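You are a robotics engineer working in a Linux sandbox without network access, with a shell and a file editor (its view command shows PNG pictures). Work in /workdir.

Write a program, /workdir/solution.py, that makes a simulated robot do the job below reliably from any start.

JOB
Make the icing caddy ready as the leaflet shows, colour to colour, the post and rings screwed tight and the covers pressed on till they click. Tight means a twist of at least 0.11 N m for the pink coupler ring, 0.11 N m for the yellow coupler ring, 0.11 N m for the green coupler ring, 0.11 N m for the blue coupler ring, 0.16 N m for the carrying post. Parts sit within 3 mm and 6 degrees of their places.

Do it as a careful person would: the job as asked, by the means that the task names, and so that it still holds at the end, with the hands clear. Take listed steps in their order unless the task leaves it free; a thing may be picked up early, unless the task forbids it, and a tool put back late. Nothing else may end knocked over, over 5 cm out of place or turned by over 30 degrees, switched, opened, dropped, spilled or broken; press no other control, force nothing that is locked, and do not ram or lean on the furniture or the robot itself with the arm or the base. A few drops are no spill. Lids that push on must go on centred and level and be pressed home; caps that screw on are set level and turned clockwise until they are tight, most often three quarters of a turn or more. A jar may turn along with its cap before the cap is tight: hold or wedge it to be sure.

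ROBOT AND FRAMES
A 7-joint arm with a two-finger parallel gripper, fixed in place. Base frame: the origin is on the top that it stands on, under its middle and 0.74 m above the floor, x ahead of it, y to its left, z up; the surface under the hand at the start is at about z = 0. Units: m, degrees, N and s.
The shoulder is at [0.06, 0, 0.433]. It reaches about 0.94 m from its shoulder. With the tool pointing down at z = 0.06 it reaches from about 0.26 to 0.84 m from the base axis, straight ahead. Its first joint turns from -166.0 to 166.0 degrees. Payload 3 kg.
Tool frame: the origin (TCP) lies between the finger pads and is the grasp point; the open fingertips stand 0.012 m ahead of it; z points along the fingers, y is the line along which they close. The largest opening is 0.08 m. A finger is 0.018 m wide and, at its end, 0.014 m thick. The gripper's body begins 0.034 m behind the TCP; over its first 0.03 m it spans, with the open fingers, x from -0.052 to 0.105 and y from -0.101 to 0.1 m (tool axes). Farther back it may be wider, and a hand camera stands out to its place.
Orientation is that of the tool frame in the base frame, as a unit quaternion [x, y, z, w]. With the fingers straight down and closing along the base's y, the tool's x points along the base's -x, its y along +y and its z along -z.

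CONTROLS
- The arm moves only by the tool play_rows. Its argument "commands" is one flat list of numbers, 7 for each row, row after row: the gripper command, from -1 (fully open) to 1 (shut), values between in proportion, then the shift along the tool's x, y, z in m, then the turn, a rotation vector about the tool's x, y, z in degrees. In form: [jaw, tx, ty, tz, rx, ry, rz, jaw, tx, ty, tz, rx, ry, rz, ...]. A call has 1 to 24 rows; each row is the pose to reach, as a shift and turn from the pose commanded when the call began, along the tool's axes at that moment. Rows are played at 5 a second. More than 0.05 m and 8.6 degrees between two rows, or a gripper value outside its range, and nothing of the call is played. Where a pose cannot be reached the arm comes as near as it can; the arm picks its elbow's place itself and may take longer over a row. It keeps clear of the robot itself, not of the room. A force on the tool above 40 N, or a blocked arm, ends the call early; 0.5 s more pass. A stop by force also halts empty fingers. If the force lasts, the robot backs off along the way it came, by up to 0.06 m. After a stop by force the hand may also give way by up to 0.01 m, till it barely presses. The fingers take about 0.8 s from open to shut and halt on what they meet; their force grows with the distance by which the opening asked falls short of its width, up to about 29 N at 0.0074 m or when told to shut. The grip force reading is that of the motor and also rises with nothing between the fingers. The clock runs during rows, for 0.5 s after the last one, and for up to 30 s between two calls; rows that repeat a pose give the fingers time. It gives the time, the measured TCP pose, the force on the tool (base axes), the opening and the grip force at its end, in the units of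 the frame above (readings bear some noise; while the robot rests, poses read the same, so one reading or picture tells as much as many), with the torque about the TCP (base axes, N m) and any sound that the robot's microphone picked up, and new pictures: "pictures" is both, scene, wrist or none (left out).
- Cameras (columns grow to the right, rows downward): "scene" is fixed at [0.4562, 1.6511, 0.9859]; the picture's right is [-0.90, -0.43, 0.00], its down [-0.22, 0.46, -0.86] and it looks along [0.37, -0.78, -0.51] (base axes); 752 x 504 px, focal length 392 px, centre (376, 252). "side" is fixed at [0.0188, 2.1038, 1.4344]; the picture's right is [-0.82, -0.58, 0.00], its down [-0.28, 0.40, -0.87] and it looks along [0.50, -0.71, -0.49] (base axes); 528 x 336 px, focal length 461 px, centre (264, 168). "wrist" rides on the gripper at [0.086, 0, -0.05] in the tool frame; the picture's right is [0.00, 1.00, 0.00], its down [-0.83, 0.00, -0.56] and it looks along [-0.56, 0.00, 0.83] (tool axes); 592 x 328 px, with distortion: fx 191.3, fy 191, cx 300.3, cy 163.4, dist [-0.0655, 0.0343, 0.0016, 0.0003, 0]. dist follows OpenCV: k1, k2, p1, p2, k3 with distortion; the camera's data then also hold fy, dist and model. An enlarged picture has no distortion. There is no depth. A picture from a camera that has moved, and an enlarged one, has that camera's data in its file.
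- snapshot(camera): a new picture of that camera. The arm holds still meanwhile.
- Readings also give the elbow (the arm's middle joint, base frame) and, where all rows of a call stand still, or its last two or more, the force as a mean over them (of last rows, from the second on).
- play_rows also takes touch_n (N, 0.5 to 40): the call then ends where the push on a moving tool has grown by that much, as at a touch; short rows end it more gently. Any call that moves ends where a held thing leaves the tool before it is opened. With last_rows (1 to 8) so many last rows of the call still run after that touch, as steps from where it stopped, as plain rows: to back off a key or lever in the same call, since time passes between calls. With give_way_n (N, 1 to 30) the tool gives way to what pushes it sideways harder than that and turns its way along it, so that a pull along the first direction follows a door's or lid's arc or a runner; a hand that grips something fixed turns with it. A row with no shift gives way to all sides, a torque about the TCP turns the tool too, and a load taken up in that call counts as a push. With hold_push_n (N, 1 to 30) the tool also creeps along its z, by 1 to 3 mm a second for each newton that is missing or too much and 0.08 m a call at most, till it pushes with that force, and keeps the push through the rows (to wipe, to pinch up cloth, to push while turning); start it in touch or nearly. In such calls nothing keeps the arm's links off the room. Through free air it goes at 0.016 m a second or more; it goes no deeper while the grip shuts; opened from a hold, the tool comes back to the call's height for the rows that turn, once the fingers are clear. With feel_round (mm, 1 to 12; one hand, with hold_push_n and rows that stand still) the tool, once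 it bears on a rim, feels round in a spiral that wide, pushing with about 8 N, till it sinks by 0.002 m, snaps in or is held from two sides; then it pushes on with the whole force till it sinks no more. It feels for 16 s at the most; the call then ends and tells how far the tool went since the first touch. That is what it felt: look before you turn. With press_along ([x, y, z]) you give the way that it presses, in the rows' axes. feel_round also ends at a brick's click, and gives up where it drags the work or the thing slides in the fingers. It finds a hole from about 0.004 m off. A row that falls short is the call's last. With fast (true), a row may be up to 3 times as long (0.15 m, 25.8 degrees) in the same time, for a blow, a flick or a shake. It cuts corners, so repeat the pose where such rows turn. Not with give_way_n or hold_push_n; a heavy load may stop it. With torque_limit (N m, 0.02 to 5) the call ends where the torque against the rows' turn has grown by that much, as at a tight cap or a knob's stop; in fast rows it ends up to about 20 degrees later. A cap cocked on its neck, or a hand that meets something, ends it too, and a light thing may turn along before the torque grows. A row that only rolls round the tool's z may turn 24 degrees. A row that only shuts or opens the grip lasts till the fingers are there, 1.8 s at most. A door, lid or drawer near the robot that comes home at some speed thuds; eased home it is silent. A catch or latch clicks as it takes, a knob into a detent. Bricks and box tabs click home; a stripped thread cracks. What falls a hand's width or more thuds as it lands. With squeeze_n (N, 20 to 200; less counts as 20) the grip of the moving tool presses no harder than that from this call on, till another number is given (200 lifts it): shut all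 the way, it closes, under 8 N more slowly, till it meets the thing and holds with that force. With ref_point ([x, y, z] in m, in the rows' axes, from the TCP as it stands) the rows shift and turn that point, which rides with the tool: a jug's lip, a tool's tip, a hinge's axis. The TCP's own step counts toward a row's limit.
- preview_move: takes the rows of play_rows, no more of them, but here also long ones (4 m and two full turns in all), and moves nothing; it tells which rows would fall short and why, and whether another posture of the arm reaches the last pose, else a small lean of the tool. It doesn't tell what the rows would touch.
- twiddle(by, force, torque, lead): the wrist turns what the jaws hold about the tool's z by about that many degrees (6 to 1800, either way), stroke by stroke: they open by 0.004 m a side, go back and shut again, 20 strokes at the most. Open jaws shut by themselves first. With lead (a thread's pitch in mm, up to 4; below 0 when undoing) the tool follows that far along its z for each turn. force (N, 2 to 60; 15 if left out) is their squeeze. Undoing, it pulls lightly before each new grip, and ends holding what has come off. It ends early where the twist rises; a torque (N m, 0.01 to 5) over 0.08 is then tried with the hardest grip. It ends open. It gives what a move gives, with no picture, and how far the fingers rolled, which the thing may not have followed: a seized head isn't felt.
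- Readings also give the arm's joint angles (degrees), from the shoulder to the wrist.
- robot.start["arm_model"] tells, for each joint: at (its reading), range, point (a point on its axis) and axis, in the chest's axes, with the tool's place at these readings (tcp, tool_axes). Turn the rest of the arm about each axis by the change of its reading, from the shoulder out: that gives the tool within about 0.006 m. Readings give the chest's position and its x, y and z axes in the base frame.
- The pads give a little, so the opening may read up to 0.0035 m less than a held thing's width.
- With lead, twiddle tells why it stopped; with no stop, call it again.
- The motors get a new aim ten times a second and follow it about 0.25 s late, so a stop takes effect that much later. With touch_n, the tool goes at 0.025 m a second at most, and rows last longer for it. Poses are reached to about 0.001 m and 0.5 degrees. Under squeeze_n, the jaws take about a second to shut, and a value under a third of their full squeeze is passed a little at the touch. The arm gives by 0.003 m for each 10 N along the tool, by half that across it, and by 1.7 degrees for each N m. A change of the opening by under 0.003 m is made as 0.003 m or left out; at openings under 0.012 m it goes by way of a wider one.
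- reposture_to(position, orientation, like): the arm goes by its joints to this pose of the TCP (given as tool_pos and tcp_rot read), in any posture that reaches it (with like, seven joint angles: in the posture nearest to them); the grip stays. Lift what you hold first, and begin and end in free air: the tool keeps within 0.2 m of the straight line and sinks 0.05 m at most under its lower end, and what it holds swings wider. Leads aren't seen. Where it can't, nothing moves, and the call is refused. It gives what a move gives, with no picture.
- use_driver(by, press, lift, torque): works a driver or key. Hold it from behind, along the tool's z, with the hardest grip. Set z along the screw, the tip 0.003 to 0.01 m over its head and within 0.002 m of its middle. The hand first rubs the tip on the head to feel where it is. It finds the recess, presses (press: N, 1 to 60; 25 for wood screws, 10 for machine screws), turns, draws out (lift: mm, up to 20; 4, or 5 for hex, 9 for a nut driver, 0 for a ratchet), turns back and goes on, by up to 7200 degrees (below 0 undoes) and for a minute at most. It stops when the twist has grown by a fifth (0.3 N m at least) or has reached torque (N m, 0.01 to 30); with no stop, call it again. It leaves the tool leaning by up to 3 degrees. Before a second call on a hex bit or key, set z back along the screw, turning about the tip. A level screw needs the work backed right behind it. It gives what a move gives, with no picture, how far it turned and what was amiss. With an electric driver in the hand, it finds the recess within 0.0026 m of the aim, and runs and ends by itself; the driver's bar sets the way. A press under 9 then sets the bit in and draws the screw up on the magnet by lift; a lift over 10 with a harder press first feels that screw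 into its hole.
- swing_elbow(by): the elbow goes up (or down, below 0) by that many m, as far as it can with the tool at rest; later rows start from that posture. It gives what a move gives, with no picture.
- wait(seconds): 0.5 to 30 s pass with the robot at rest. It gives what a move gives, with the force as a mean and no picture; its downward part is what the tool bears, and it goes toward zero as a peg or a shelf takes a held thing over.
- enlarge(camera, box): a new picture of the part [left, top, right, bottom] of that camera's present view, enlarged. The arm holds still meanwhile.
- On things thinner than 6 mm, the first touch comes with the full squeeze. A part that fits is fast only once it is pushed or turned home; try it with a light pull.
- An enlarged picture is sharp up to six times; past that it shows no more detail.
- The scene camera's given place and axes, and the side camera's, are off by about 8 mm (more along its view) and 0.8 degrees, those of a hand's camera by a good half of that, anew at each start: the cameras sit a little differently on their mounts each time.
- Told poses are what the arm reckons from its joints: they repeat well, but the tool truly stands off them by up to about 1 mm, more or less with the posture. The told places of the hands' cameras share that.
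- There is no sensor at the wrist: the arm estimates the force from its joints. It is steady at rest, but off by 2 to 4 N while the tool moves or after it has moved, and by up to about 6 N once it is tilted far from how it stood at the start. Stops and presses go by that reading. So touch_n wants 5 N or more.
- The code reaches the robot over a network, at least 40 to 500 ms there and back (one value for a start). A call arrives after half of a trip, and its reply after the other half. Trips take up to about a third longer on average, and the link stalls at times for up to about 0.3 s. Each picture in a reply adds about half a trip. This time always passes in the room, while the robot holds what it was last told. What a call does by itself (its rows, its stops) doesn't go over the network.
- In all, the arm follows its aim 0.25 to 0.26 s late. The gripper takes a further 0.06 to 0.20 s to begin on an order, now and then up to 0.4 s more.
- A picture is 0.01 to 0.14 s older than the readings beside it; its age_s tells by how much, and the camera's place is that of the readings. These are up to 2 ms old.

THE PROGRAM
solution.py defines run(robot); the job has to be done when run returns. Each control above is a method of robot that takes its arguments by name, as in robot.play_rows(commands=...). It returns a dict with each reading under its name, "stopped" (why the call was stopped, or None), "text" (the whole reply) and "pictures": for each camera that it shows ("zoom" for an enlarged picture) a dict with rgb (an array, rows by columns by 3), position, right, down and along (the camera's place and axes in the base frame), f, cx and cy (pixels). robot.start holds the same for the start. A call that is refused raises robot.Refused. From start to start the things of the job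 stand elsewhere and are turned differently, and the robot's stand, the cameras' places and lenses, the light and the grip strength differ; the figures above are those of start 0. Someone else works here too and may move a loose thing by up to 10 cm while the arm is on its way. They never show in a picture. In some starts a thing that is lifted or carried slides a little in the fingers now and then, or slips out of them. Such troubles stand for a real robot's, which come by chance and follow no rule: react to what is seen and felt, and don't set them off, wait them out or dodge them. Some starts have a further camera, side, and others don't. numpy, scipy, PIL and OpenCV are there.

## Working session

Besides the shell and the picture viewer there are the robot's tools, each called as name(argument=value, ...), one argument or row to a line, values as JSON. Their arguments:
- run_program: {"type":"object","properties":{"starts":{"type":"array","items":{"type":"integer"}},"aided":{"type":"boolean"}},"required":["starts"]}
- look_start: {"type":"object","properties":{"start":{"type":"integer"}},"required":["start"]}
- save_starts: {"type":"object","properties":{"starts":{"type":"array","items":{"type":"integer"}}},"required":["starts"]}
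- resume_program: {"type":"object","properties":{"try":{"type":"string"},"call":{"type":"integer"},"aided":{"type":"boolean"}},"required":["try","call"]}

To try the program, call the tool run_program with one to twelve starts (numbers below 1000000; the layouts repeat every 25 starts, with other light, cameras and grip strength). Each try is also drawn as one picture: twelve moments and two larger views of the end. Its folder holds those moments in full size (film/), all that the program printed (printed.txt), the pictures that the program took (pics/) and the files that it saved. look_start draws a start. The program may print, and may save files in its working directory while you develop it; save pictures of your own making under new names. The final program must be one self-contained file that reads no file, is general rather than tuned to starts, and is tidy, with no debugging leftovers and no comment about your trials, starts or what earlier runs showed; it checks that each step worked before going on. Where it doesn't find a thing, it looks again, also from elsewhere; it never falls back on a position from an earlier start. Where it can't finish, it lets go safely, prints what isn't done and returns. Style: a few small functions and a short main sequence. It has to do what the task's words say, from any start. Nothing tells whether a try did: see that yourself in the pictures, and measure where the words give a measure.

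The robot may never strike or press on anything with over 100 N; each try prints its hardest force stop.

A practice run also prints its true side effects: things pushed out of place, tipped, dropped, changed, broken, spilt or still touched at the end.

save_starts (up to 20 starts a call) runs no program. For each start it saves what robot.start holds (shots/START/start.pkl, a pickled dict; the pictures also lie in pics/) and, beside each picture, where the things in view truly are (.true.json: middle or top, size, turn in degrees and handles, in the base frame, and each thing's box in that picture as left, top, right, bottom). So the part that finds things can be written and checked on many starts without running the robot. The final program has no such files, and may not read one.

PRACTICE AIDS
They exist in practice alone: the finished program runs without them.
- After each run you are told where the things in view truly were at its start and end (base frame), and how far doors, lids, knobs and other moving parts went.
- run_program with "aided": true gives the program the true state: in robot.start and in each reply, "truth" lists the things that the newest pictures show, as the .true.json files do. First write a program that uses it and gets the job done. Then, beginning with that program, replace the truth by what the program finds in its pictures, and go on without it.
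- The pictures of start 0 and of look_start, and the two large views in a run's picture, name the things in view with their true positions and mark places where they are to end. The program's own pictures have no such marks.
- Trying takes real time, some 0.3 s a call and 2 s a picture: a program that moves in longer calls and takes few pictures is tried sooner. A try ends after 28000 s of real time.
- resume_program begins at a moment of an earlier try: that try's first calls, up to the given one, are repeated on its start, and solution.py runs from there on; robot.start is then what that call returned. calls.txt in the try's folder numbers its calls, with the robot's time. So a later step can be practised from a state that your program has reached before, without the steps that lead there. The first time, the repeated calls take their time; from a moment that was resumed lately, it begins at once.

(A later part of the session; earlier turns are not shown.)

View /workdir/tmp/m.png

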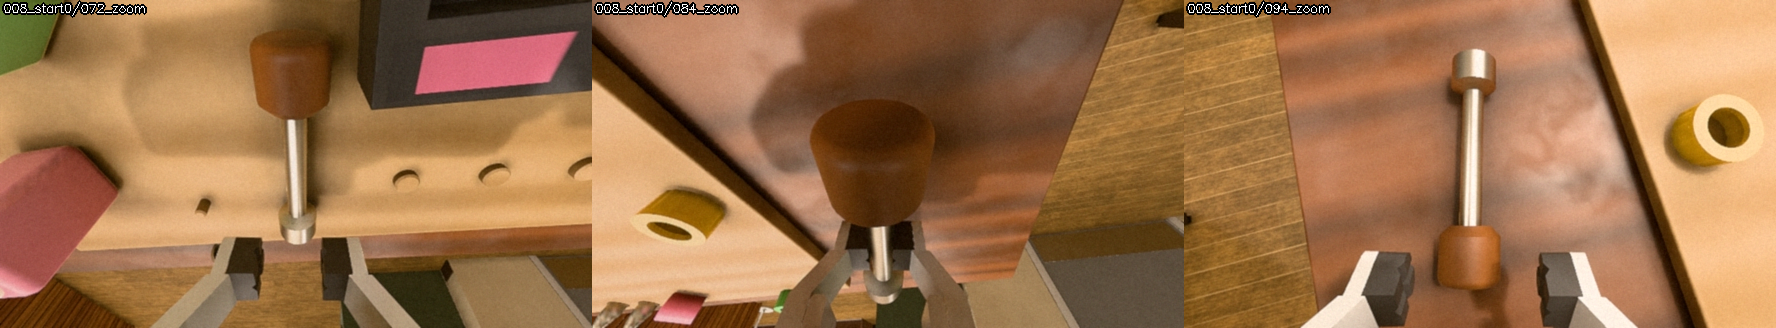

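```bash
cd /workdir && ls && wc -l src/*.py && cat src/a_geom.py src/b_arm.py
```

```text
base.py
build.sh
data.py
dev.py
exp1.py
exp2.py
exp3.py
exp4.py
exp5.py
meas.py
meas2.py
mk.sh
mont.py
pics
res.sh
runs
shots
solution.py
src
start0
t1.py
t2.py
t3.py
t4.py
t5.py
tmp
truth_list.py
util.py
   99 src/a_geom.py
  129 src/b_arm.py
  162 src/c_shapes.py
  228 src/d_view.py
  107 src/e_world.py
   87 src/f_plan.py
  141 src/g_find.py
  129 src/h_cell.py
  184 src/i_hand.py
 1266 total
"""Assembles the icing caddy: post, bottles, tips, rings and covers, in the leaflet's order.

Lengths are in metres and angles in degrees. A pose is a 4 x 4 matrix in the base frame. A part's
own frame has its origin in the middle of its foot or mouth and its z along its axis.
"""
import collections
import functools
import itertools

import cv2
import numpy as np
from scipy import ndimage
from scipy.spatial.transform import Rotation

MM = 0.001
X, Y, Z = np.eye(3)
COLOURS = ("pink", "yellow", "green", "blue")


class Trouble(Exception):
    """A step went otherwise than planned."""


# ---------------------------------------------------------------- geometry

def norm(v):
    return np.linalg.norm(v, axis=-1)


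def unit(v):
    return v / np.maximum(norm(v), 1e-12)[..., None]


def pose(position=(0, 0, 0), axes=np.eye(3)):
    position, axes = np.asarray(position, float), np.asarray(axes, float)
    result = np.zeros(np.broadcast_shapes(position.shape[:-1], axes.shape[:-2]) + (4, 4))
    result[..., :3, :3], result[..., :3, 3], result[..., 3, 3] = axes, position, 1
    return result


def turn(axis, degrees):
    """The pose, or poses, turned about an axis through the origin."""
    vectors = np.asarray(degrees, float)[..., None] * axis
    matrices = Rotation.from_rotvec(vectors.reshape(-1, 3), degrees=True).as_matrix()
    return pose(axes=matrices.reshape(vectors.shape + (3,)))


def turn_between(first, second):
    """The rotation vector, in base axes and degrees, that takes one pose's axes to another's."""
    change = second[..., :3, :3] @ np.swapaxes(first[..., :3, :3], -1, -2)
    return Rotation.from_matrix(change).as_rotvec(degrees=True)


def inverse(frame):
    return np.linalg.inv(frame)


def carry(frame, points):
    """Points given in a frame, as they lie outside it."""
    return np.asarray(points) @ np.swapaxes(frame[..., :3, :3], -1, -2) + (
        frame[..., None, :3, 3] if frame.ndim > 2 else frame[:3, 3])


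def shifted(frame, offset):
    return pose(offset) @ frame


def heading(vector):
    return np.degrees(np.arctan2(vector[..., 1], vector[..., 0]))


def lean(frame):
    """The angle between a frame's z and the vertical."""
    return np.degrees(np.arccos(np.clip(frame[..., 2, 2], -1, 1)))


def wrap(angle, period=360):
    return (angle + period / 2) % period - period / 2


def hand_down(yaw, tilt=0):
    """A hand that points down, its camera looking toward yaw and its fingers tilted that way."""
    return turn(Z, yaw) @ turn(Y, 180 - np.asarray(tilt))


def line_of_poses(first, last, step, step_degrees=7.5):
    shift, vector = last[:3, 3] - first[:3, 3], turn_between(first, last)
    count = int(max(norm(shift) / step, norm(vector) / step_degrees)) + 1
    shares = np.arange(1, count + 1) / count
    axes = turn(unit(vector), shares * norm(vector))[:, :3, :3] @ first[:3, :3]
    return pose(first[:3, 3] + shares[:, None] * shift, axes)


def grid(*ranges):
    return np.array(list(itertools.product(*ranges)), float)


def spaced(low, high, step):
    return np.linspace(low, high, int(np.ceil(abs(high - low) / step - 1e-6)) + 1)


# ---------------------------------------------------------------- the arm

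class Kinematics:
    """The arm's joints, for judging beforehand which poses it reaches and how it then stands."""

    def __init__(self, start):
        model, chest = start["arm_model"], np.array(start["chest position"])
        self.zero = np.array(model["at"])
        self.points, self.axes = np.array(model["point"]) + chest, unit(np.array(model["axis"]))
        self.tool = pose(model["tcp"] + chest, np.array(model["tool_axes"]).T)
        self.low, self.high = np.array(model["range"]).T + np.array([[2], [-2]])
        self.low[3] += 20

    def chain(self, joints):
        """The tool's poses and the joints' points and axes for rows of joint angles."""
        frame, points, axes = pose(np.zeros((len(joints), 3))), [], []
        for point, axis, angle in zip(self.points, self.axes, (joints - self.zero).T):
            points.append(carry(frame, point[None])[:, 0])
            axes.append(frame[:, :3, :3] @ axis)
            frame = frame @ pose(point) @ turn(axis, angle) @ pose(-point)
        return frame @ self.tool, np.stack(points, 1), np.stack(axes, 1)

    def first_guess(self, goals):
        bearing = heading(goals[:, :3, 3] - 0.2 * goals[:, :3, 2])
        roll = wrap(bearing - heading(goals[:, :3, 1]) + 90 + 45) - 45
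        joints = np.tile([0.0, 30, 0, 100, 0, 45, 0], (len(goals), 1))
        joints[:, 0], joints[:, 6] = bearing, roll
        return joints

    def solve(self, goals, joints=None, rounds=40):
        """Joint angles for tool poses, with the elbow kept up, and which poses they reach."""
        joints = self.first_guess(goals) if joints is None else joints + np.zeros((len(goals), 7))
        for done in range(rounds):
            tool, points, axes = self.chain(joints)
            error = np.hstack([goals[:, :3, 3] - tool[:, :3, 3], 0.3 * np.radians(turn_between(tool, goals))])
            rates = np.concatenate([np.cross(axes, tool[:, None, :3, 3] - points), 0.3 * axes], 2)
            wish = np.radians(joints) * [0, 0, -0.3, 0, 0, 0, 0] * (done < rounds - 6)
            rest = error - np.einsum("njk,nj->nk", rates, wish)
            square = np.swapaxes(rates, 1, 2) @ rates + 3e-4 * np.eye(6)
            step = np.degrees(wish + (rates @ np.linalg.solve(square, rest[..., None]))[..., 0])
            step /= np.maximum(1, np.abs(step).max(1, keepdims=True) / 20)
            joints = np.clip(joints + step, self.low, self.high)
        return joints, norm(error) < 1 * MM

    def slack(self, joints):
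        """How many degrees the joint nearest to its limit has left."""
        return np.minimum(joints - self.low, self.high - joints).min(-1)

    def link_points(self, joints):
        """Points along the forearm and wrist; the links lie within LINK_RADIUS of them."""
        _, points, axes = self.chain(joints)
        elbow, wrist, flange, side = points[:, 3], points[:, 5], points[:, 6], 0.055 * axes[:, 5]
        forearm = [wrist + share * (elbow - wrist) + sign * side
                   for share in (0, 0.2, 0.4, 0.6, 0.8) for sign in (-1, 0, 1)]
        return np.stack(forearm + [flange - 0.107 * axes[:, 6]], 1)


LINK_RADIUS = 0.06


class Arm:
    """Moves the tool to poses in the base frame and keeps the newest readings."""

    def __init__(self, robot):
        self.robot, self.kinematics = robot, Kinematics(robot.start)
        self.jaw = -1.0
        self.read(robot.start)

    def read(self, reply):
        self.reply = reply
        self.tool = pose(reply["tool_pos"], Rotation.from_quat(reply["tcp_rot"]).as_matrix())
        self.joints, self.width = np.array(reply["joint angles"]), reply["width"]
        return reply

    def play(self, poses, **options):
        """Plays tool poses as rows, over several calls if need be, until one is stopped."""
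        for first in range(0, len(poses), 24):
            changes = inverse(self.tool) @ np.array(poses[first:first + 24])
            rows = np.column_stack([np.full(len(changes), self.jaw), changes[:, :3, 3],
                                    turn_between(np.eye(4), changes)])
            if self.read(self.robot.play_rows(commands=rows.ravel().tolist(), **options))["stopped"]:
                break
        return self.reply

    def move(self, goal, step=0.04, **options):
        return self.play([*line_of_poses(self.tool, goal, step), goal, goal], **options)

    def reach(self, goal, step=0.04):
        """Goes straight to a pose through free air."""
        for _ in range(3):
            self.move(goal, step)
            self.check_free()
            if self.off(goal) < 3 * MM:
                return
        raise Trouble(f"the arm fell short of a pose ({self.reply['stopped']})")

    def check_free(self):
        if self.reply["stopped"] and "reach" not in self.reply["stopped"]:
            raise Trouble(f"the arm was stopped on its way ({self.reply['stopped']})")

    def off(self, goal):
        return norm(goal[:3, 3] - self.tool[:3, 3]) + 0.002 * norm(turn_between(self.tool, goal))

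    def settle(self, goal):
        """Takes out what is left of the way to a nearby pose."""
        for _ in range(3):
            if self.off(goal) < 0.5 * MM:
                break
            self.move(goal)

    def swing(self, goal, joints):
        """Goes by the joints to a high pose, in the given posture."""
        orientation = Rotation.from_matrix(goal[:3, :3]).as_quat()
        self.read(self.robot.reposture_to(position=goal[:3, 3].tolist(), orientation=orientation.tolist(),
                                          like=joints.tolist()))

    def set_width(self, width):
        """Sets the opening that the fingers take during the next rows."""
        self.jaw = float(np.clip(1 - width / 0.04, -1, 1))

    def open(self, width=0.08):
        self.set_width(width)
        self.play([self.tool] * 2)

    def shut(self):
        self.jaw = 1.0
        self.play([self.tool] * 3)
```

```bash
cd /workdir && cat src/c_shapes.py src/d_view.py src/e_world.py
```

```text
# ---------------------------------------------------------------- shapes

def edge_rows(points, tangents, first, second, rounding=0.0, crease=False):
    """Rows of point, tangent, the normals of the two faces that meet there, rounding and crease."""
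    columns = np.broadcast_arrays(points, tangents, first, second)
    return np.hstack([*columns, np.tile([rounding, crease], (len(points), 1))])


def straight_edge(start, end, first=Z, second=Z, step=4 * MM, **kind):
    start, end = np.array(start, float), np.array(end, float)
    shares = spaced(0, 1, step / norm(end - start))[1:-1, None]
    return edge_rows(start + shares * (end - start), unit(end - start), first, second, **kind)


def outline(corners, step):
    return np.vstack([straight_edge(a, b, step=step, crease=True)
                      for a, b in zip(corners, np.roll(corners, -1, 0))])


def rectangle(x_range, y_range, z=0.0):
    return np.array([[x_range[i], y_range[j], z] for i, j in ((0, 0), (1, 0), (1, 1), (0, 1))])


def around(angles, radial, height=0.0):
    angles = np.radians(angles)
    return np.stack(np.broadcast_arrays(radial * np.cos(angles), radial * np.sin(angles), height), -1)


def lathe_edges(profile, creases, step):
    """The edges of a turned shape: its rims, and lines along its sides that may form its outline."""
    sides = np.diff(profile, axis=0)
    normals, rows = unit(sides[:, ::-1] * [1, -1]), []
    for index in range(1, len(profile) - 1):
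        angles = spaced(0, 360, np.degrees(step / profile[index, 0]))[:-1]
        rows.append(edge_rows(around(angles, *profile[index]), around(angles + 90, 1),
                              around(angles, *normals[index - 1]), around(angles, *normals[index]),
                              crease=index in creases))
    angles = np.arange(0, 360, 7.5)
    for corner, side, normal in zip(profile, sides, normals):
        count = int(norm(side) / step) if side[1] > 0 else 0
        for share in (np.arange(count) + 0.5) / max(count, 1):
            rows.append(edge_rows(around(angles, *(corner + share * side)), around(angles, *unit(side)),
                                  around(angles - 3.75, *normal), around(angles + 3.75, *normal)))
    return np.vstack(rows)


class Shape:
    """Something with known edges."""

    def __init__(self, edges, length=0.0):
        self.edges, self.length = edges, length
        self.middle = Z * length / 2

    def inside(self, points):
        return np.zeros(points.shape[:-1], bool)

    def seen_edges(self, eye):
        """Points and tangents of the edges that an eye, given in the shape's frame, sees."""
        sight = eye - self.edges[:, :3]
        facing = [np.einsum("nk,nk->n", sight, self.edges[:, k:k + 3]) for k in (6, 9)]
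        chosen = (facing[0] * facing[1] < 0) | (self.edges[:, 13] > 0)
        rows, sight = self.edges[chosen], unit(sight[chosen])
        outward = unit(np.cross(rows[:, 3:6], sight))
        outward *= np.sign(np.einsum("nk,nk->n", outward, rows[:, 6:9] + rows[:, 9:12]))[:, None]
        points = rows[:, :3] + rows[:, 12:13] * outward
        steps = np.geomspace(1.5 * MM, max(self.length, 0.04), 16)
        shown = ~self.inside(points[:, None] + steps[:, None] * sight[:, None]).any(1)
        return points[shown], rows[shown, 3:6]


class Turned(Shape):
    """A round part. Its profile, in mm, runs up the outside; a bore is given from its mouth on."""

    def __init__(self, profile, creases, bore=(), step=2.5 * MM):
        self.profile = np.array(profile) * MM
        self.bore = np.array(bore or [(0, 0)]) * MM
        super().__init__(lathe_edges(self.profile, creases, step), self.profile[-1, 1])
        self.radius = self.profile[:, 0].max()
        self.skin = np.vstack([around(spaced(0, 360, np.degrees(MM / max(r, MM))), r, h)
                               for a, b in zip(self.profile, self.profile[1:])
                               for r, h in a + spaced(0, 1, MM / norm(b - a))[:, None] * (b - a)])
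        self.hulls = [np.vstack([around(np.arange(0, 360, 15), *corner) for corner in ends])
                      for ends in zip(self.profile, self.profile[1:])]
        self.paint = np.vstack([around(np.arange(0, 360, 30), 0.85 * self.radius, share * self.length)
                                for share in (0.25, 0.75)])

    def inside(self, points):
        radius, height, skin = norm(points[..., :2]), points[..., 2], 0.3 * MM
        outer = np.interp(height, self.profile[1:-1, 1], self.profile[1:-1, 0])
        inner = np.interp(height, self.bore[:, 1], self.bore[:, 0], right=0)
        return ((height > self.profile[0, 1] + skin) & (height < self.length - skin)
                & (radius < outer - skin) & (radius > inner + skin * (inner > 0)))


class Bottle(Turned):
    """A square body with rounded edges under a turned neck."""

    HALF, HEIGHT, ROUNDING = 22 * MM, 70 * MM, 4 * MM

    def __init__(self, profile, creases):
        super().__init__(profile, creases)
        self.core = np.array([self.HALF, self.HALF, self.HEIGHT / 2]) - self.ROUNDING
        self.centre = Z * self.HEIGHT / 2
        for along, first, second in ((X, Y, Z), (Y, Z, X), (Z, X, Y)):
            for a, b in grid((-1, 1), (-1, 1)):
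                ends = [self.centre + self.core * (a * first + b * second + end * along) for end in (-1, 1)]
                edge = straight_edge(*ends, a * first, b * second, rounding=self.ROUNDING)
                self.edges = np.vstack([self.edges, edge])
        box = grid(*[spaced(-half, half, MM) for half in self.core + self.ROUNDING])
        box = box[(np.abs(box) > self.core + self.ROUNDING - MM / 2).any(1)]
        nearest = np.clip(box, -self.core, self.core)
        self.skin = np.vstack([self.skin, self.centre + nearest + self.ROUNDING * unit(box - nearest)])
        corners = self.centre + grid(*[(-1, 1)] * 3) * (self.core + self.ROUNDING)
        self.radius, self.hulls = self.HALF, self.hulls + [corners]
        self.paint = np.vstack([corners * [0.8, 0.8, 0] + Z * height for height in (0.01, 0.035, 0.06)])

    def inside(self, points):
        beyond = np.maximum(np.abs(points - self.centre) - self.core, 0)
        return super().inside(points) | (norm(beyond) < self.ROUNDING - 0.3 * MM)


SHAPES = {
    "post": Turned([(4, 0), (13, 0), (13, 17), (6, 21), (6, 96), (11, 96), (16, 101), (16, 120.5), (15, 123),
                    (12.5, 124), (0, 124)], creases=(1, 2, 3, 4), step=3 * MM),
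    "bottle": Bottle([(0, 70), (18, 70), (12.3, 77), (12.3, 91), (8.4, 91), (8.4, 101), (0, 101)], creases=(1, 3, 5)),
    "tip": Turned([(0, 0), (9, 0), (11.8, 0), (11.8, 1.5), (10, 1.5), (10, 12), (4.3, 30), (2.5, 35), (0, 35)],
                  creases=(1, 3, 4, 6), step=2 * MM),
    "ring": Turned([(0, 0), (13.2, 0), (17.2, 0), (17.2, 18), (10.4, 18), (0, 18)], creases=(1, 2, 3, 4),
                   bore=[(13.2, 0), (13.2, 14.9), (10.4, 15), (10.4, 18)]),
    "cover": Turned([(0, 0), (11, 0), (14, 0), (14, 34), (13, 35), (0, 35)], creases=(1, 2, 4)),
}

# The caddy's frame lies at the foot of its stud, with x along the row of pockets and the labels at -y.
CADDY_X, CADDY_Y, CADDY_TOP = (-0.175, 0.175), (-0.051, 0.039), 0.046
POCKETS, POCKET_HALF = (-0.138, -0.058, 0.058, 0.138), 0.0228
LABEL_Y, LABEL_HALF, LABEL_Z = (-0.0455, -0.030), 0.0225, 0.0009
POCKET_RIMS = [rectangle((x - POCKET_HALF, x + POCKET_HALF), (-POCKET_HALF, POCKET_HALF)) for x in POCKETS]
LABELS = [rectangle((x - LABEL_HALF, x + LABEL_HALF), LABEL_Y, LABEL_Z) for x in POCKETS]
CADDY = Shape(np.vstack([outline(rectangle(CADDY_X, CADDY_Y), 10 * MM)]
                        + [outline(corners, 5 * MM) for corners in POCKET_RIMS + LABELS]))

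# The hand as boxes in the tool frame: middle, half size (mm) and turn about y. Fingers as when shut.
FINGER = [((0, 7.5, 3), (9, 7.5, 9), 0), ((0, 15.5, -11), (10, 6.5, 5), 0), ((0, 19.5, -25), (11, 7.5, 9), 0)]
HAND = [((0, 0, -46), (20, 103, 12), 0), ((0, 0, -84), (28, 103, 26), 0), ((-42, 0, -64), (11, 16, 18), 0),
        ((92, 0, -67), (12.5, 17, 12.5), -34), ((56, 0, -85), (30, 6, 6), -21), ((0, 0, -150), (46, 46, 40), 0),
        ((-45, -45, -125), (32, 32, 16), 0)]


def box_points(boxes, step):
    """Points on the faces of boxes."""
    clouds = []
    for middle, half, angle in boxes:
        points = grid(*[spaced(-h, h, step / MM) for h in half])
        points = points[(np.abs(points) >= half).any(1)]
        clouds.append(carry(pose(middle) @ turn(Y, angle), points) * MM)
    return clouds


def finger_clouds(width, step):
    return [(cloud + Y * width / 2) * [1, side, 1] for cloud in box_points(FINGER, step) for side in (-1, 1)]


# ---------------------------------------------------------------- pictures

# From and to which hue a colour goes, counted from the board's, and its least saturation.
HUES = {"pink": (270, 333, 0.15), "yellow": (3.2, 30, 0.18), "green": (40, 130, 0.2), "blue": (140, 220, 0.08)}


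def disc(radius):
    return cv2.getStructuringElement(cv2.MORPH_ELLIPSE, (2 * radius + 1,) * 2)


def camera_pose(picture):
    axes = np.stack([picture["right"], picture["down"], picture["along"]], 1)
    return pose(picture["position"], Rotation.from_matrix(axes).as_matrix())


class Mount:
    """Where the wrist camera sits on the tool, as told and as corrected from pictures."""

    def __init__(self, picture, tool):
        self.told, self.correction = inverse(tool) @ camera_pose(picture), np.eye(4)
        self.lens = {name: picture[name] for name in ("f", "cx", "cy", "dist")}
        self.size = np.array(picture["rgb"].shape[1::-1])

    def box(self, target, zoom):
        """The part of the camera's picture to enlarge round a point given in the tool frame."""
        x, y, z = carry(inverse(self.told @ self.correction), target)
        lens, square = self.lens, (x * x + y * y) / (z * z)
        scale = lens["f"] / z * (1 + lens["dist"][0] * square + lens["dist"][1] * square ** 2)
        half = self.size / 2 / zoom
        centre = np.clip([lens["cx"] + scale * x, lens["cy"] + scale * y], half, self.size - half)
        return np.clip([*(centre - half), *(centre + half)], 0, [*self.size, *self.size]).round(1).tolist()


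class View:
    """An enlarged wrist picture with its camera."""

    def __init__(self, picture, mount, width):
        self.mount, self.told, self.width = mount, camera_pose(picture), width
        self.focal, self.centre = picture["f"], np.array([picture["cx"], picture["cy"]]) - 0.5
        self.rgb = cv2.GaussianBlur(np.asarray(picture["rgb"], np.float32), (0, 0), 0.7)
        self.size, self.tool = mount.size, self.told @ inverse(mount.told)
        self.fingers = self.cover([carry(self.tool, cloud) for cloud in finger_clouds(width, 0.05)], 2 * MM)

    @property
    def camera(self):
        return self.told @ self.mount.correction

    @property
    def eye(self):
        return self.camera[:3, 3]

    def project(self, points):
        local = carry(inverse(self.camera), points)
        return self.centre + self.focal * local[..., :2] / np.maximum(local[..., 2:], 0.01)

    def on_level(self, pixels, z):
        """Where the rays through pixels meet the level z."""
        slopes = (np.asarray(pixels) - self.centre) / self.focal
        rays = np.append(slopes, np.ones_like(slopes[..., :1]), -1) @ self.camera[:3, :3].T
        return self.eye + rays * (z - self.eye[2]) / np.minimum(rays[..., 2:], -0.02)

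    def pixels_per_metre(self, point):
        return self.focal / max((point - self.eye) @ self.camera[:3, 2], 0.01)

    def cover(self, clouds, margin=0.0):
        """The mask of the pixels that the hulls of some clouds of points cover."""
        mask = np.zeros(self.rgb.shape[:2], np.uint8)
        for cloud in clouds:
            hull = cv2.convexHull(np.clip(self.project(cloud), -2e4, 2e4).round().astype(np.int32))
            cv2.fillConvexPoly(mask, hull, 1)
            if margin:
                cv2.polylines(mask, [hull], True, 1, 1 + int(2 * margin * self.pixels_per_metre(cloud.mean(0))))
        return mask > 0

    def shows(self, pixels, hidden=None, border=3):
        """Which pixels lie in the picture and are not covered."""
        column, row = np.moveaxis(np.clip(pixels, 0, self.size - 1).astype(int), -1, 0)
        covered = self.fingers if hidden is None else self.fingers | hidden
        return ((pixels > border) & (pixels < self.size - 1 - border)).all(-1) & ~covered[row, column]

    def sample(self, pixels, image=None):
        maps = np.asarray(pixels, np.float32)
        return cv2.remap(self.rgb if image is None else image, maps, None, cv2.INTER_LINEAR,
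                         borderMode=cv2.BORDER_REPLICATE)

    def edges(self, shape, frame, hidden=None):
        """The shape's edge points in sight: in space, in the picture, and their normals there."""
        points, tangents = shape.seen_edges(carry(inverse(frame), self.eye))
        pixels = self.project(carry(frame, points))
        along = self.project(carry(frame, points + 0.1 * MM * tangents)) - pixels
        shown = self.shows(pixels, hidden)
        return carry(frame, points)[shown], pixels[shown], unit(along[shown, ::-1] * [1, -1])

    def nearest_edges(self, pixels, normals, spread):
        """How far along each normal the picture has an edge, and how well that one matches."""
        offsets = np.arange(-2 * np.ceil(spread) - 2, 2 * np.ceil(spread) + 2.1, 0.5)
        across = pixels[:, None] + offsets[:, None] * normals[:, None]
        along = normals[:, None, ::-1] * [1, -1]
        lines = [np.sqrt(self.sample(across + k * along) + 20) for k in (-2.4, -1.2, 0, 1.2, 2.4)]
        profile = sum(lines) / len(lines)
        rise = norm(profile[:, 4:] - profile[:, :-4])
        before, at, after = rise[:, :-2], rise[:, 1:-1], rise[:, 2:]
        places = offsets[3:-3] + 0.25 * np.clip((before - after) / np.minimum(before - 2 * at + after, -1e-6), -1, 1)
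        match = (at >= before) * (at > after) * at ** 2 / (at ** 2 + 0.45 ** 2) * np.exp(-0.5 * (places / spread) ** 2)
        best = np.arange(len(pixels)), match.argmax(1)
        return places[best], match[best]

    def hsv(self):
        return cv2.cvtColor(self.rgb, cv2.COLOR_RGB2HSV)

    def coloured(self, colour, board_hue):
        """The mask of the pixels of a colour. Hues count from the board's, which takes out the cast."""
        low, high, least = HUES[colour]
        hue = (self.hsv[..., 0] - board_hue) % 360
        return ((hue > low) & (hue < high) & (self.hsv[..., 1] > least) & (self.hsv[..., 2] > 20)).astype(np.float32)

    def gradients(self):
        """The structure tensor's parts xx, xy and yy, over all colour channels."""
        down, right = np.gradient(np.sqrt(self.rgb + 20), axis=(0, 1))
        return [(first * second).sum(2) for first, second in ((right, right), (right, down), (down, down))]

    def corners(self, blur):
        """How strongly the picture changes in all directions near each pixel."""
        xx, xy, yy = [cv2.GaussianBlur(part, (0, 0), blur) for part in self.gradients]
        return np.sqrt(np.maximum(0, (xx + yy) / 2 - np.hypot((xx - yy) / 2, xy)))

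    def edge_maps(self, tolerance):
        """For each of 12 directions, how strong an edge across it runs near each pixel."""
        xx, xy, yy = [cv2.GaussianBlur(part, (0, 0), 0.8) for part in self.gradients]
        square = np.hypot(xx - yy, 2 * xy)
        strength, direction = square / (square + 0.25 ** 2), np.degrees(np.arctan2(2 * xy, xx - yy)) / 2
        maps = [strength * (np.abs(wrap(direction - angle, 180)) < 20) for angle in range(0, 180, 15)]
        return np.array([cv2.GaussianBlur(cv2.dilate(one, disc(int(tolerance))), (0, 0), tolerance / 2) for one in maps])


def edge_equations(view, shape, frame, spread, hidden):
    """Normal equations for a small change of a shape's pose and of the camera's mount."""
    points, pixels, normals = view.edges(shape, frame, hidden)
    if not len(points):
        return np.zeros((12, 12)), np.zeros(12), np.zeros(0)
    middle = carry(frame, shape.middle)
    spread = max(spread * view.pixels_per_metre(middle), 1.0)
    offsets, match = view.nearest_edges(pixels, normals, spread)
    local = carry(inverse(view.camera), points)
    slant = -np.einsum("nk,nk->n", normals, local[:, :2]) / local[:, 2]
    rate = np.column_stack([normals, slant]) * view.focal / local[:, 2:]
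    in_base = rate @ view.camera[:3, :3].T
    rows = np.hstack([in_base, np.radians(np.cross(points - middle, in_base)),
                      -rate, -np.radians(np.cross(local, rate))])
    weighted = rows.T * match / (2 * spread) ** 2
    return weighted @ rows, weighted @ offsets, match


def nudged(frame, change, about):
    """A pose shifted by change[:3] and turned by the rotation vector change[3:] about a point."""
    return pose(about + change[:3]) @ turn(unit(change[3:]), norm(change[3:])) @ pose(-about) @ frame


Fit = collections.namedtuple("Fit", "frame quality evidence")
RESTING = (0.02, 0.02, 0.05 * MM, 0.05, 0.05, 30)
FREE = (0.02, 0.02, 0.02, 30, 30, 30)
FINE = (2.5 * MM, 1.6 * MM, 1 * MM, 0.6 * MM, 0.4 * MM, 0.3 * MM, 0.25 * MM)


def fit(views, shape, guess, leeway=RESTING, spreads=FINE, hidden=None, axes=np.eye(3), mount_leeway=None):
    """The pose near a guess at which a shape's edges lie on those of the pictures, and how well they do.

    The leeway tells how far the guess may be off, in shifts along and turns about the given axes.
    With a mount_leeway the camera's mount is corrected at the same time.
    """
    frame, mount, count = guess, views[0].mount, 6 if mount_leeway is None else 12
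    hidden, both = hidden or [None] * len(views), np.kron(np.eye(2), axes)
    prior = np.zeros((12, 12))
    prior[:6, :6] = both @ np.diag(np.power(leeway, -2.0)) @ both.T
    prior[6:, 6:] = np.diag(np.power(mount_leeway or FREE, -2.0))
    for spread in np.repeat(spreads, 2):
        squares, sides, matches = zip(*[edge_equations(view, shape, frame, spread, mask)
                                        for view, mask in zip(views, hidden)])
        middle = carry(frame, shape.middle)
        drift = np.concatenate([middle - carry(guess, shape.middle), turn_between(guess, frame),
                                mount.correction[:3, 3], turn_between(np.eye(4), mount.correction)])
        change = np.linalg.solve((sum(squares) + prior)[:count, :count], (sum(sides) - prior @ drift)[:count])
        frame = nudged(frame, change[:6], middle)
        if mount_leeway:
            mount.correction = mount.correction @ nudged(np.eye(4), change[6:], np.zeros(3))
    matches = np.concatenate(matches)
    return Fit(frame, matches.sum() / max(len(matches), 25), (matches - 0.4).sum())


def top_view(view, frame, x_range, y_range, step):
    """The picture as seen from straight above a frame's plane, and where it shows anything."""
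    x, y = np.meshgrid(np.arange(*x_range, step), np.arange(*y_range, step))
    pixels = view.project(carry(frame, np.stack([x, y, 0 * x], -1)))
    return view.sample(pixels), view.shows(pixels)


def caddy_template(angle, step):
    """Brightness and extent of the caddy with a strip of board round it, seen from above."""
    size = int(0.4 / step)
    brightness, extent = np.zeros((2, size, size), np.float32)
    strip = rectangle(np.add(CADDY_X, (-0.012, 0.012)), np.add(CADDY_Y, (-0.012, 0.012)))
    layers = [(extent, strip, 1), (brightness, strip, 0.8), (brightness, rectangle(CADDY_X, CADDY_Y), 0.35)]
    layers += [(brightness, rim, 0.2) for rim in POCKET_RIMS] + [(brightness, label, 0.9) for label in LABELS]
    for image, corners, value in layers:
        pixels = carry(turn(Z, angle), corners)[:, :2] / step + size // 2
        cv2.fillConvexPoly(image, (pixels * 16).astype(np.int32), value, shift=4)
    return cv2.GaussianBlur(brightness, (0, 0), 1), extent


def spot_caddy(view):
    """The caddy's pose in a wide picture, and how well its edges match there."""
    step, level = 4 * MM, pose([*view.eye[:2], CADDY_TOP])
    image, shown = top_view(view, level, (-0.7, 0.7), (-0.7, 0.7), step)
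    brightness = cv2.GaussianBlur(np.where(shown, image.max(2), image.mean()), (0, 0), 1)
    finds = []
    for angle in range(0, 360, 3):
        template, extent = caddy_template(angle, step)
        likeness = cv2.matchTemplate(brightness, template, cv2.TM_CCOEFF_NORMED, mask=extent)
        _, best, _, corner = cv2.minMaxLoc(np.where(np.abs(likeness) < 1, likeness, 0))
        middle = (np.array(corner) + len(template) // 2) * step - 0.7
        finds.append((best, level @ pose([*middle, 0]) @ turn(Z, angle)))
    finds.sort(key=lambda find: -find[0])
    fits = [fit([view], CADDY, guess, spreads=(5 * MM, 3 * MM, 2 * MM, MM)) for _, guess in finds[:6]]
    return max(fits, key=lambda result: result.quality)


# ---------------------------------------------------------------- the table and what is on it

# The board's frame lies under the caddy's, on the table. Pegs are given as x, y, radius and top.
BOARD_X, BOARD_Y, BOARD_TOP = (-0.42, 0.42), (-0.187, 0.111), 0.014
PEGS = [(x, -0.124, 0.007, 0.018) for x in (-0.14, -0.085, -0.03, 0.025)] + [(-0.28, -0.135, 0.004, 0.03)]
STUD = (0, 0, 0.004, CADDY_TOP + 0.014)
LEAFLET_HALF, LEAFLET_DEPTH, LEAFLET_TOP = 0.21, 0.149, 0.257
LEAFLET_CORNERS = np.array([(-LEAFLET_HALF, 0, 0), (LEAFLET_HALF, 0, 0), (LEAFLET_HALF, LEAFLET_DEPTH, LEAFLET_TOP),
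                            (-LEAFLET_HALF, LEAFLET_DEPTH, LEAFLET_TOP)])
MAP_CORNER, MAP_SIZE = np.array([-0.9, -0.4]), np.array([1700, 1000])


class Part:
    """A loose part. Its place is where it has been put on the caddy, if it has."""

    def __init__(self, kind, colour, frame):
        self.kind, self.colour, self.frame, self.shape = kind, colour, frame, SHAPES[kind]
        self.place, self.doubtful = None, True

    def __str__(self):
        return f"{self.colour} {self.kind}" if self.colour else self.kind

    @property
    def middle(self):
        return carry(self.frame, self.shape.middle)


class Relief:
    """The height of whatever stands on each square millimetre of the table."""

    def __init__(self, board, heights):
        self.board, self.heights, self.widened = board, heights, {0: heights}

    @staticmethod
    def bare(board, leaflet):
        """The relief of the board, the caddy and the leaflet's stand."""
        x, y = np.meshgrid(*[corner + np.arange(size) * MM for corner, size in zip(MAP_CORNER, MAP_SIZE)])
        local = carry(inverse(leaflet) @ board, np.stack([x, y, 0 * x], -1))
        heights = (np.abs(local[..., 0]) < LEAFLET_HALF) * LEAFLET_TOP * np.maximum(
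            0, 1 - np.abs(local[..., 1] / LEAFLET_DEPTH - 1))
        for (left, right), (front, back), top in ((BOARD_X, BOARD_Y, BOARD_TOP), (CADDY_X, CADDY_Y, CADDY_TOP)):
            heights[(x > left) & (x < right) & (y > front) & (y < back)] = top
        for peg_x, peg_y, radius, top in PEGS + [STUD]:
            heights[np.hypot(x - peg_x, y - peg_y) < radius] = top
        return Relief(board, heights.astype(np.float32))

    def cells(self, points):
        local = (points[..., :2] - self.board[:2, 3]) @ self.board[:2, :2]
        cells = np.clip((local - MAP_CORNER) / MM + 0.5, 0, MAP_SIZE - 1).astype(np.int32)
        return cells[..., 1], cells[..., 0]

    def with_parts(self, parts):
        heights = self.heights.copy()
        for part in parts:
            points = carry(part.frame, part.shape.skin)
            np.maximum.at(heights, self.cells(points), points[:, 2].astype(np.float32))
        return Relief(self.board, heights)

    def top(self, points, margin=0):
        """The greatest height within so many mm of each point."""
        if margin not in self.widened:
            reached = max(done for done in self.widened if done < margin)
            heights = self.widened[reached]
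            for step in np.diff([*range(reached, margin, 4), margin]):
                heights = cv2.dilate(heights, disc(step))
            self.widened[margin] = heights
        return self.widened[margin][self.cells(points)]

    def room(self, frames, cloud, margins, beneath):
        """The widest of some sideways margins, in mm, that a cloud of points keeps in each frame."""
        room, left = np.zeros(len(frames)), np.arange(len(frames))
        points = carry(frames.astype(np.float32), cloud.astype(np.float32))
        for margin in margins:
            clear = (points[..., 2] - self.top(points, margin) > beneath).all(1)
            left, points = left[clear], points[clear]
            room[left] = margin
        return room


class World:
    """What is known of the table: the board, the caddy, the leaflet and the parts."""

    def __init__(self, caddy, leaflet, hue):
        self.caddy, self.leaflet, self.hue, self.parts = caddy, leaflet, hue, []
        self.board = pose(caddy[:3, 3] * [1, 1, 0]) @ turn(Z, heading(caddy[:3, 0]))
        self.floor = Relief.bare(self.board, leaflet)

    def fixtures(self):
        """Clouds whose hulls cover the things that could be mistaken for parts."""
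        caddy = [carry(self.board, rectangle(CADDY_X, CADDY_Y, z)) for z in (BOARD_TOP, CADDY_TOP)]
        stand = carry(self.leaflet, np.vstack([LEAFLET_CORNERS, LEAFLET_CORNERS[:2] + 2 * LEAFLET_DEPTH * Y]))
        pegs = [carry(self.board, [x, y, 0] + np.vstack([around(np.arange(0, 360, 30), radius, z) for z in (BOARD_TOP, top)]))
                for x, y, radius, top in PEGS]
        return [np.vstack(caddy), stand, *pegs]

    def tiles(self, near=None, reach=0.0):
        """The middles of the tiles in which to search, on the floor, all or those near a point."""
        centres = carry(self.board, grid(np.arange(*SEARCH_X, TILE), np.arange(*SEARCH_Y, TILE), [0]) + [TILE / 2, TILE / 2, 0])
        if near is not None:
            steps = TILE * np.arange(-round(reach / TILE), round(reach / TILE) + 1)
            centres = near * [1, 1, 0] + grid(steps, steps, [0])
        return centres + Z * np.minimum(self.floor.top(centres), BOARD_TOP)[:, None]

    def relief(self, without=None):
        return self.floor.with_parts([part for part in self.parts if part is not without])
```

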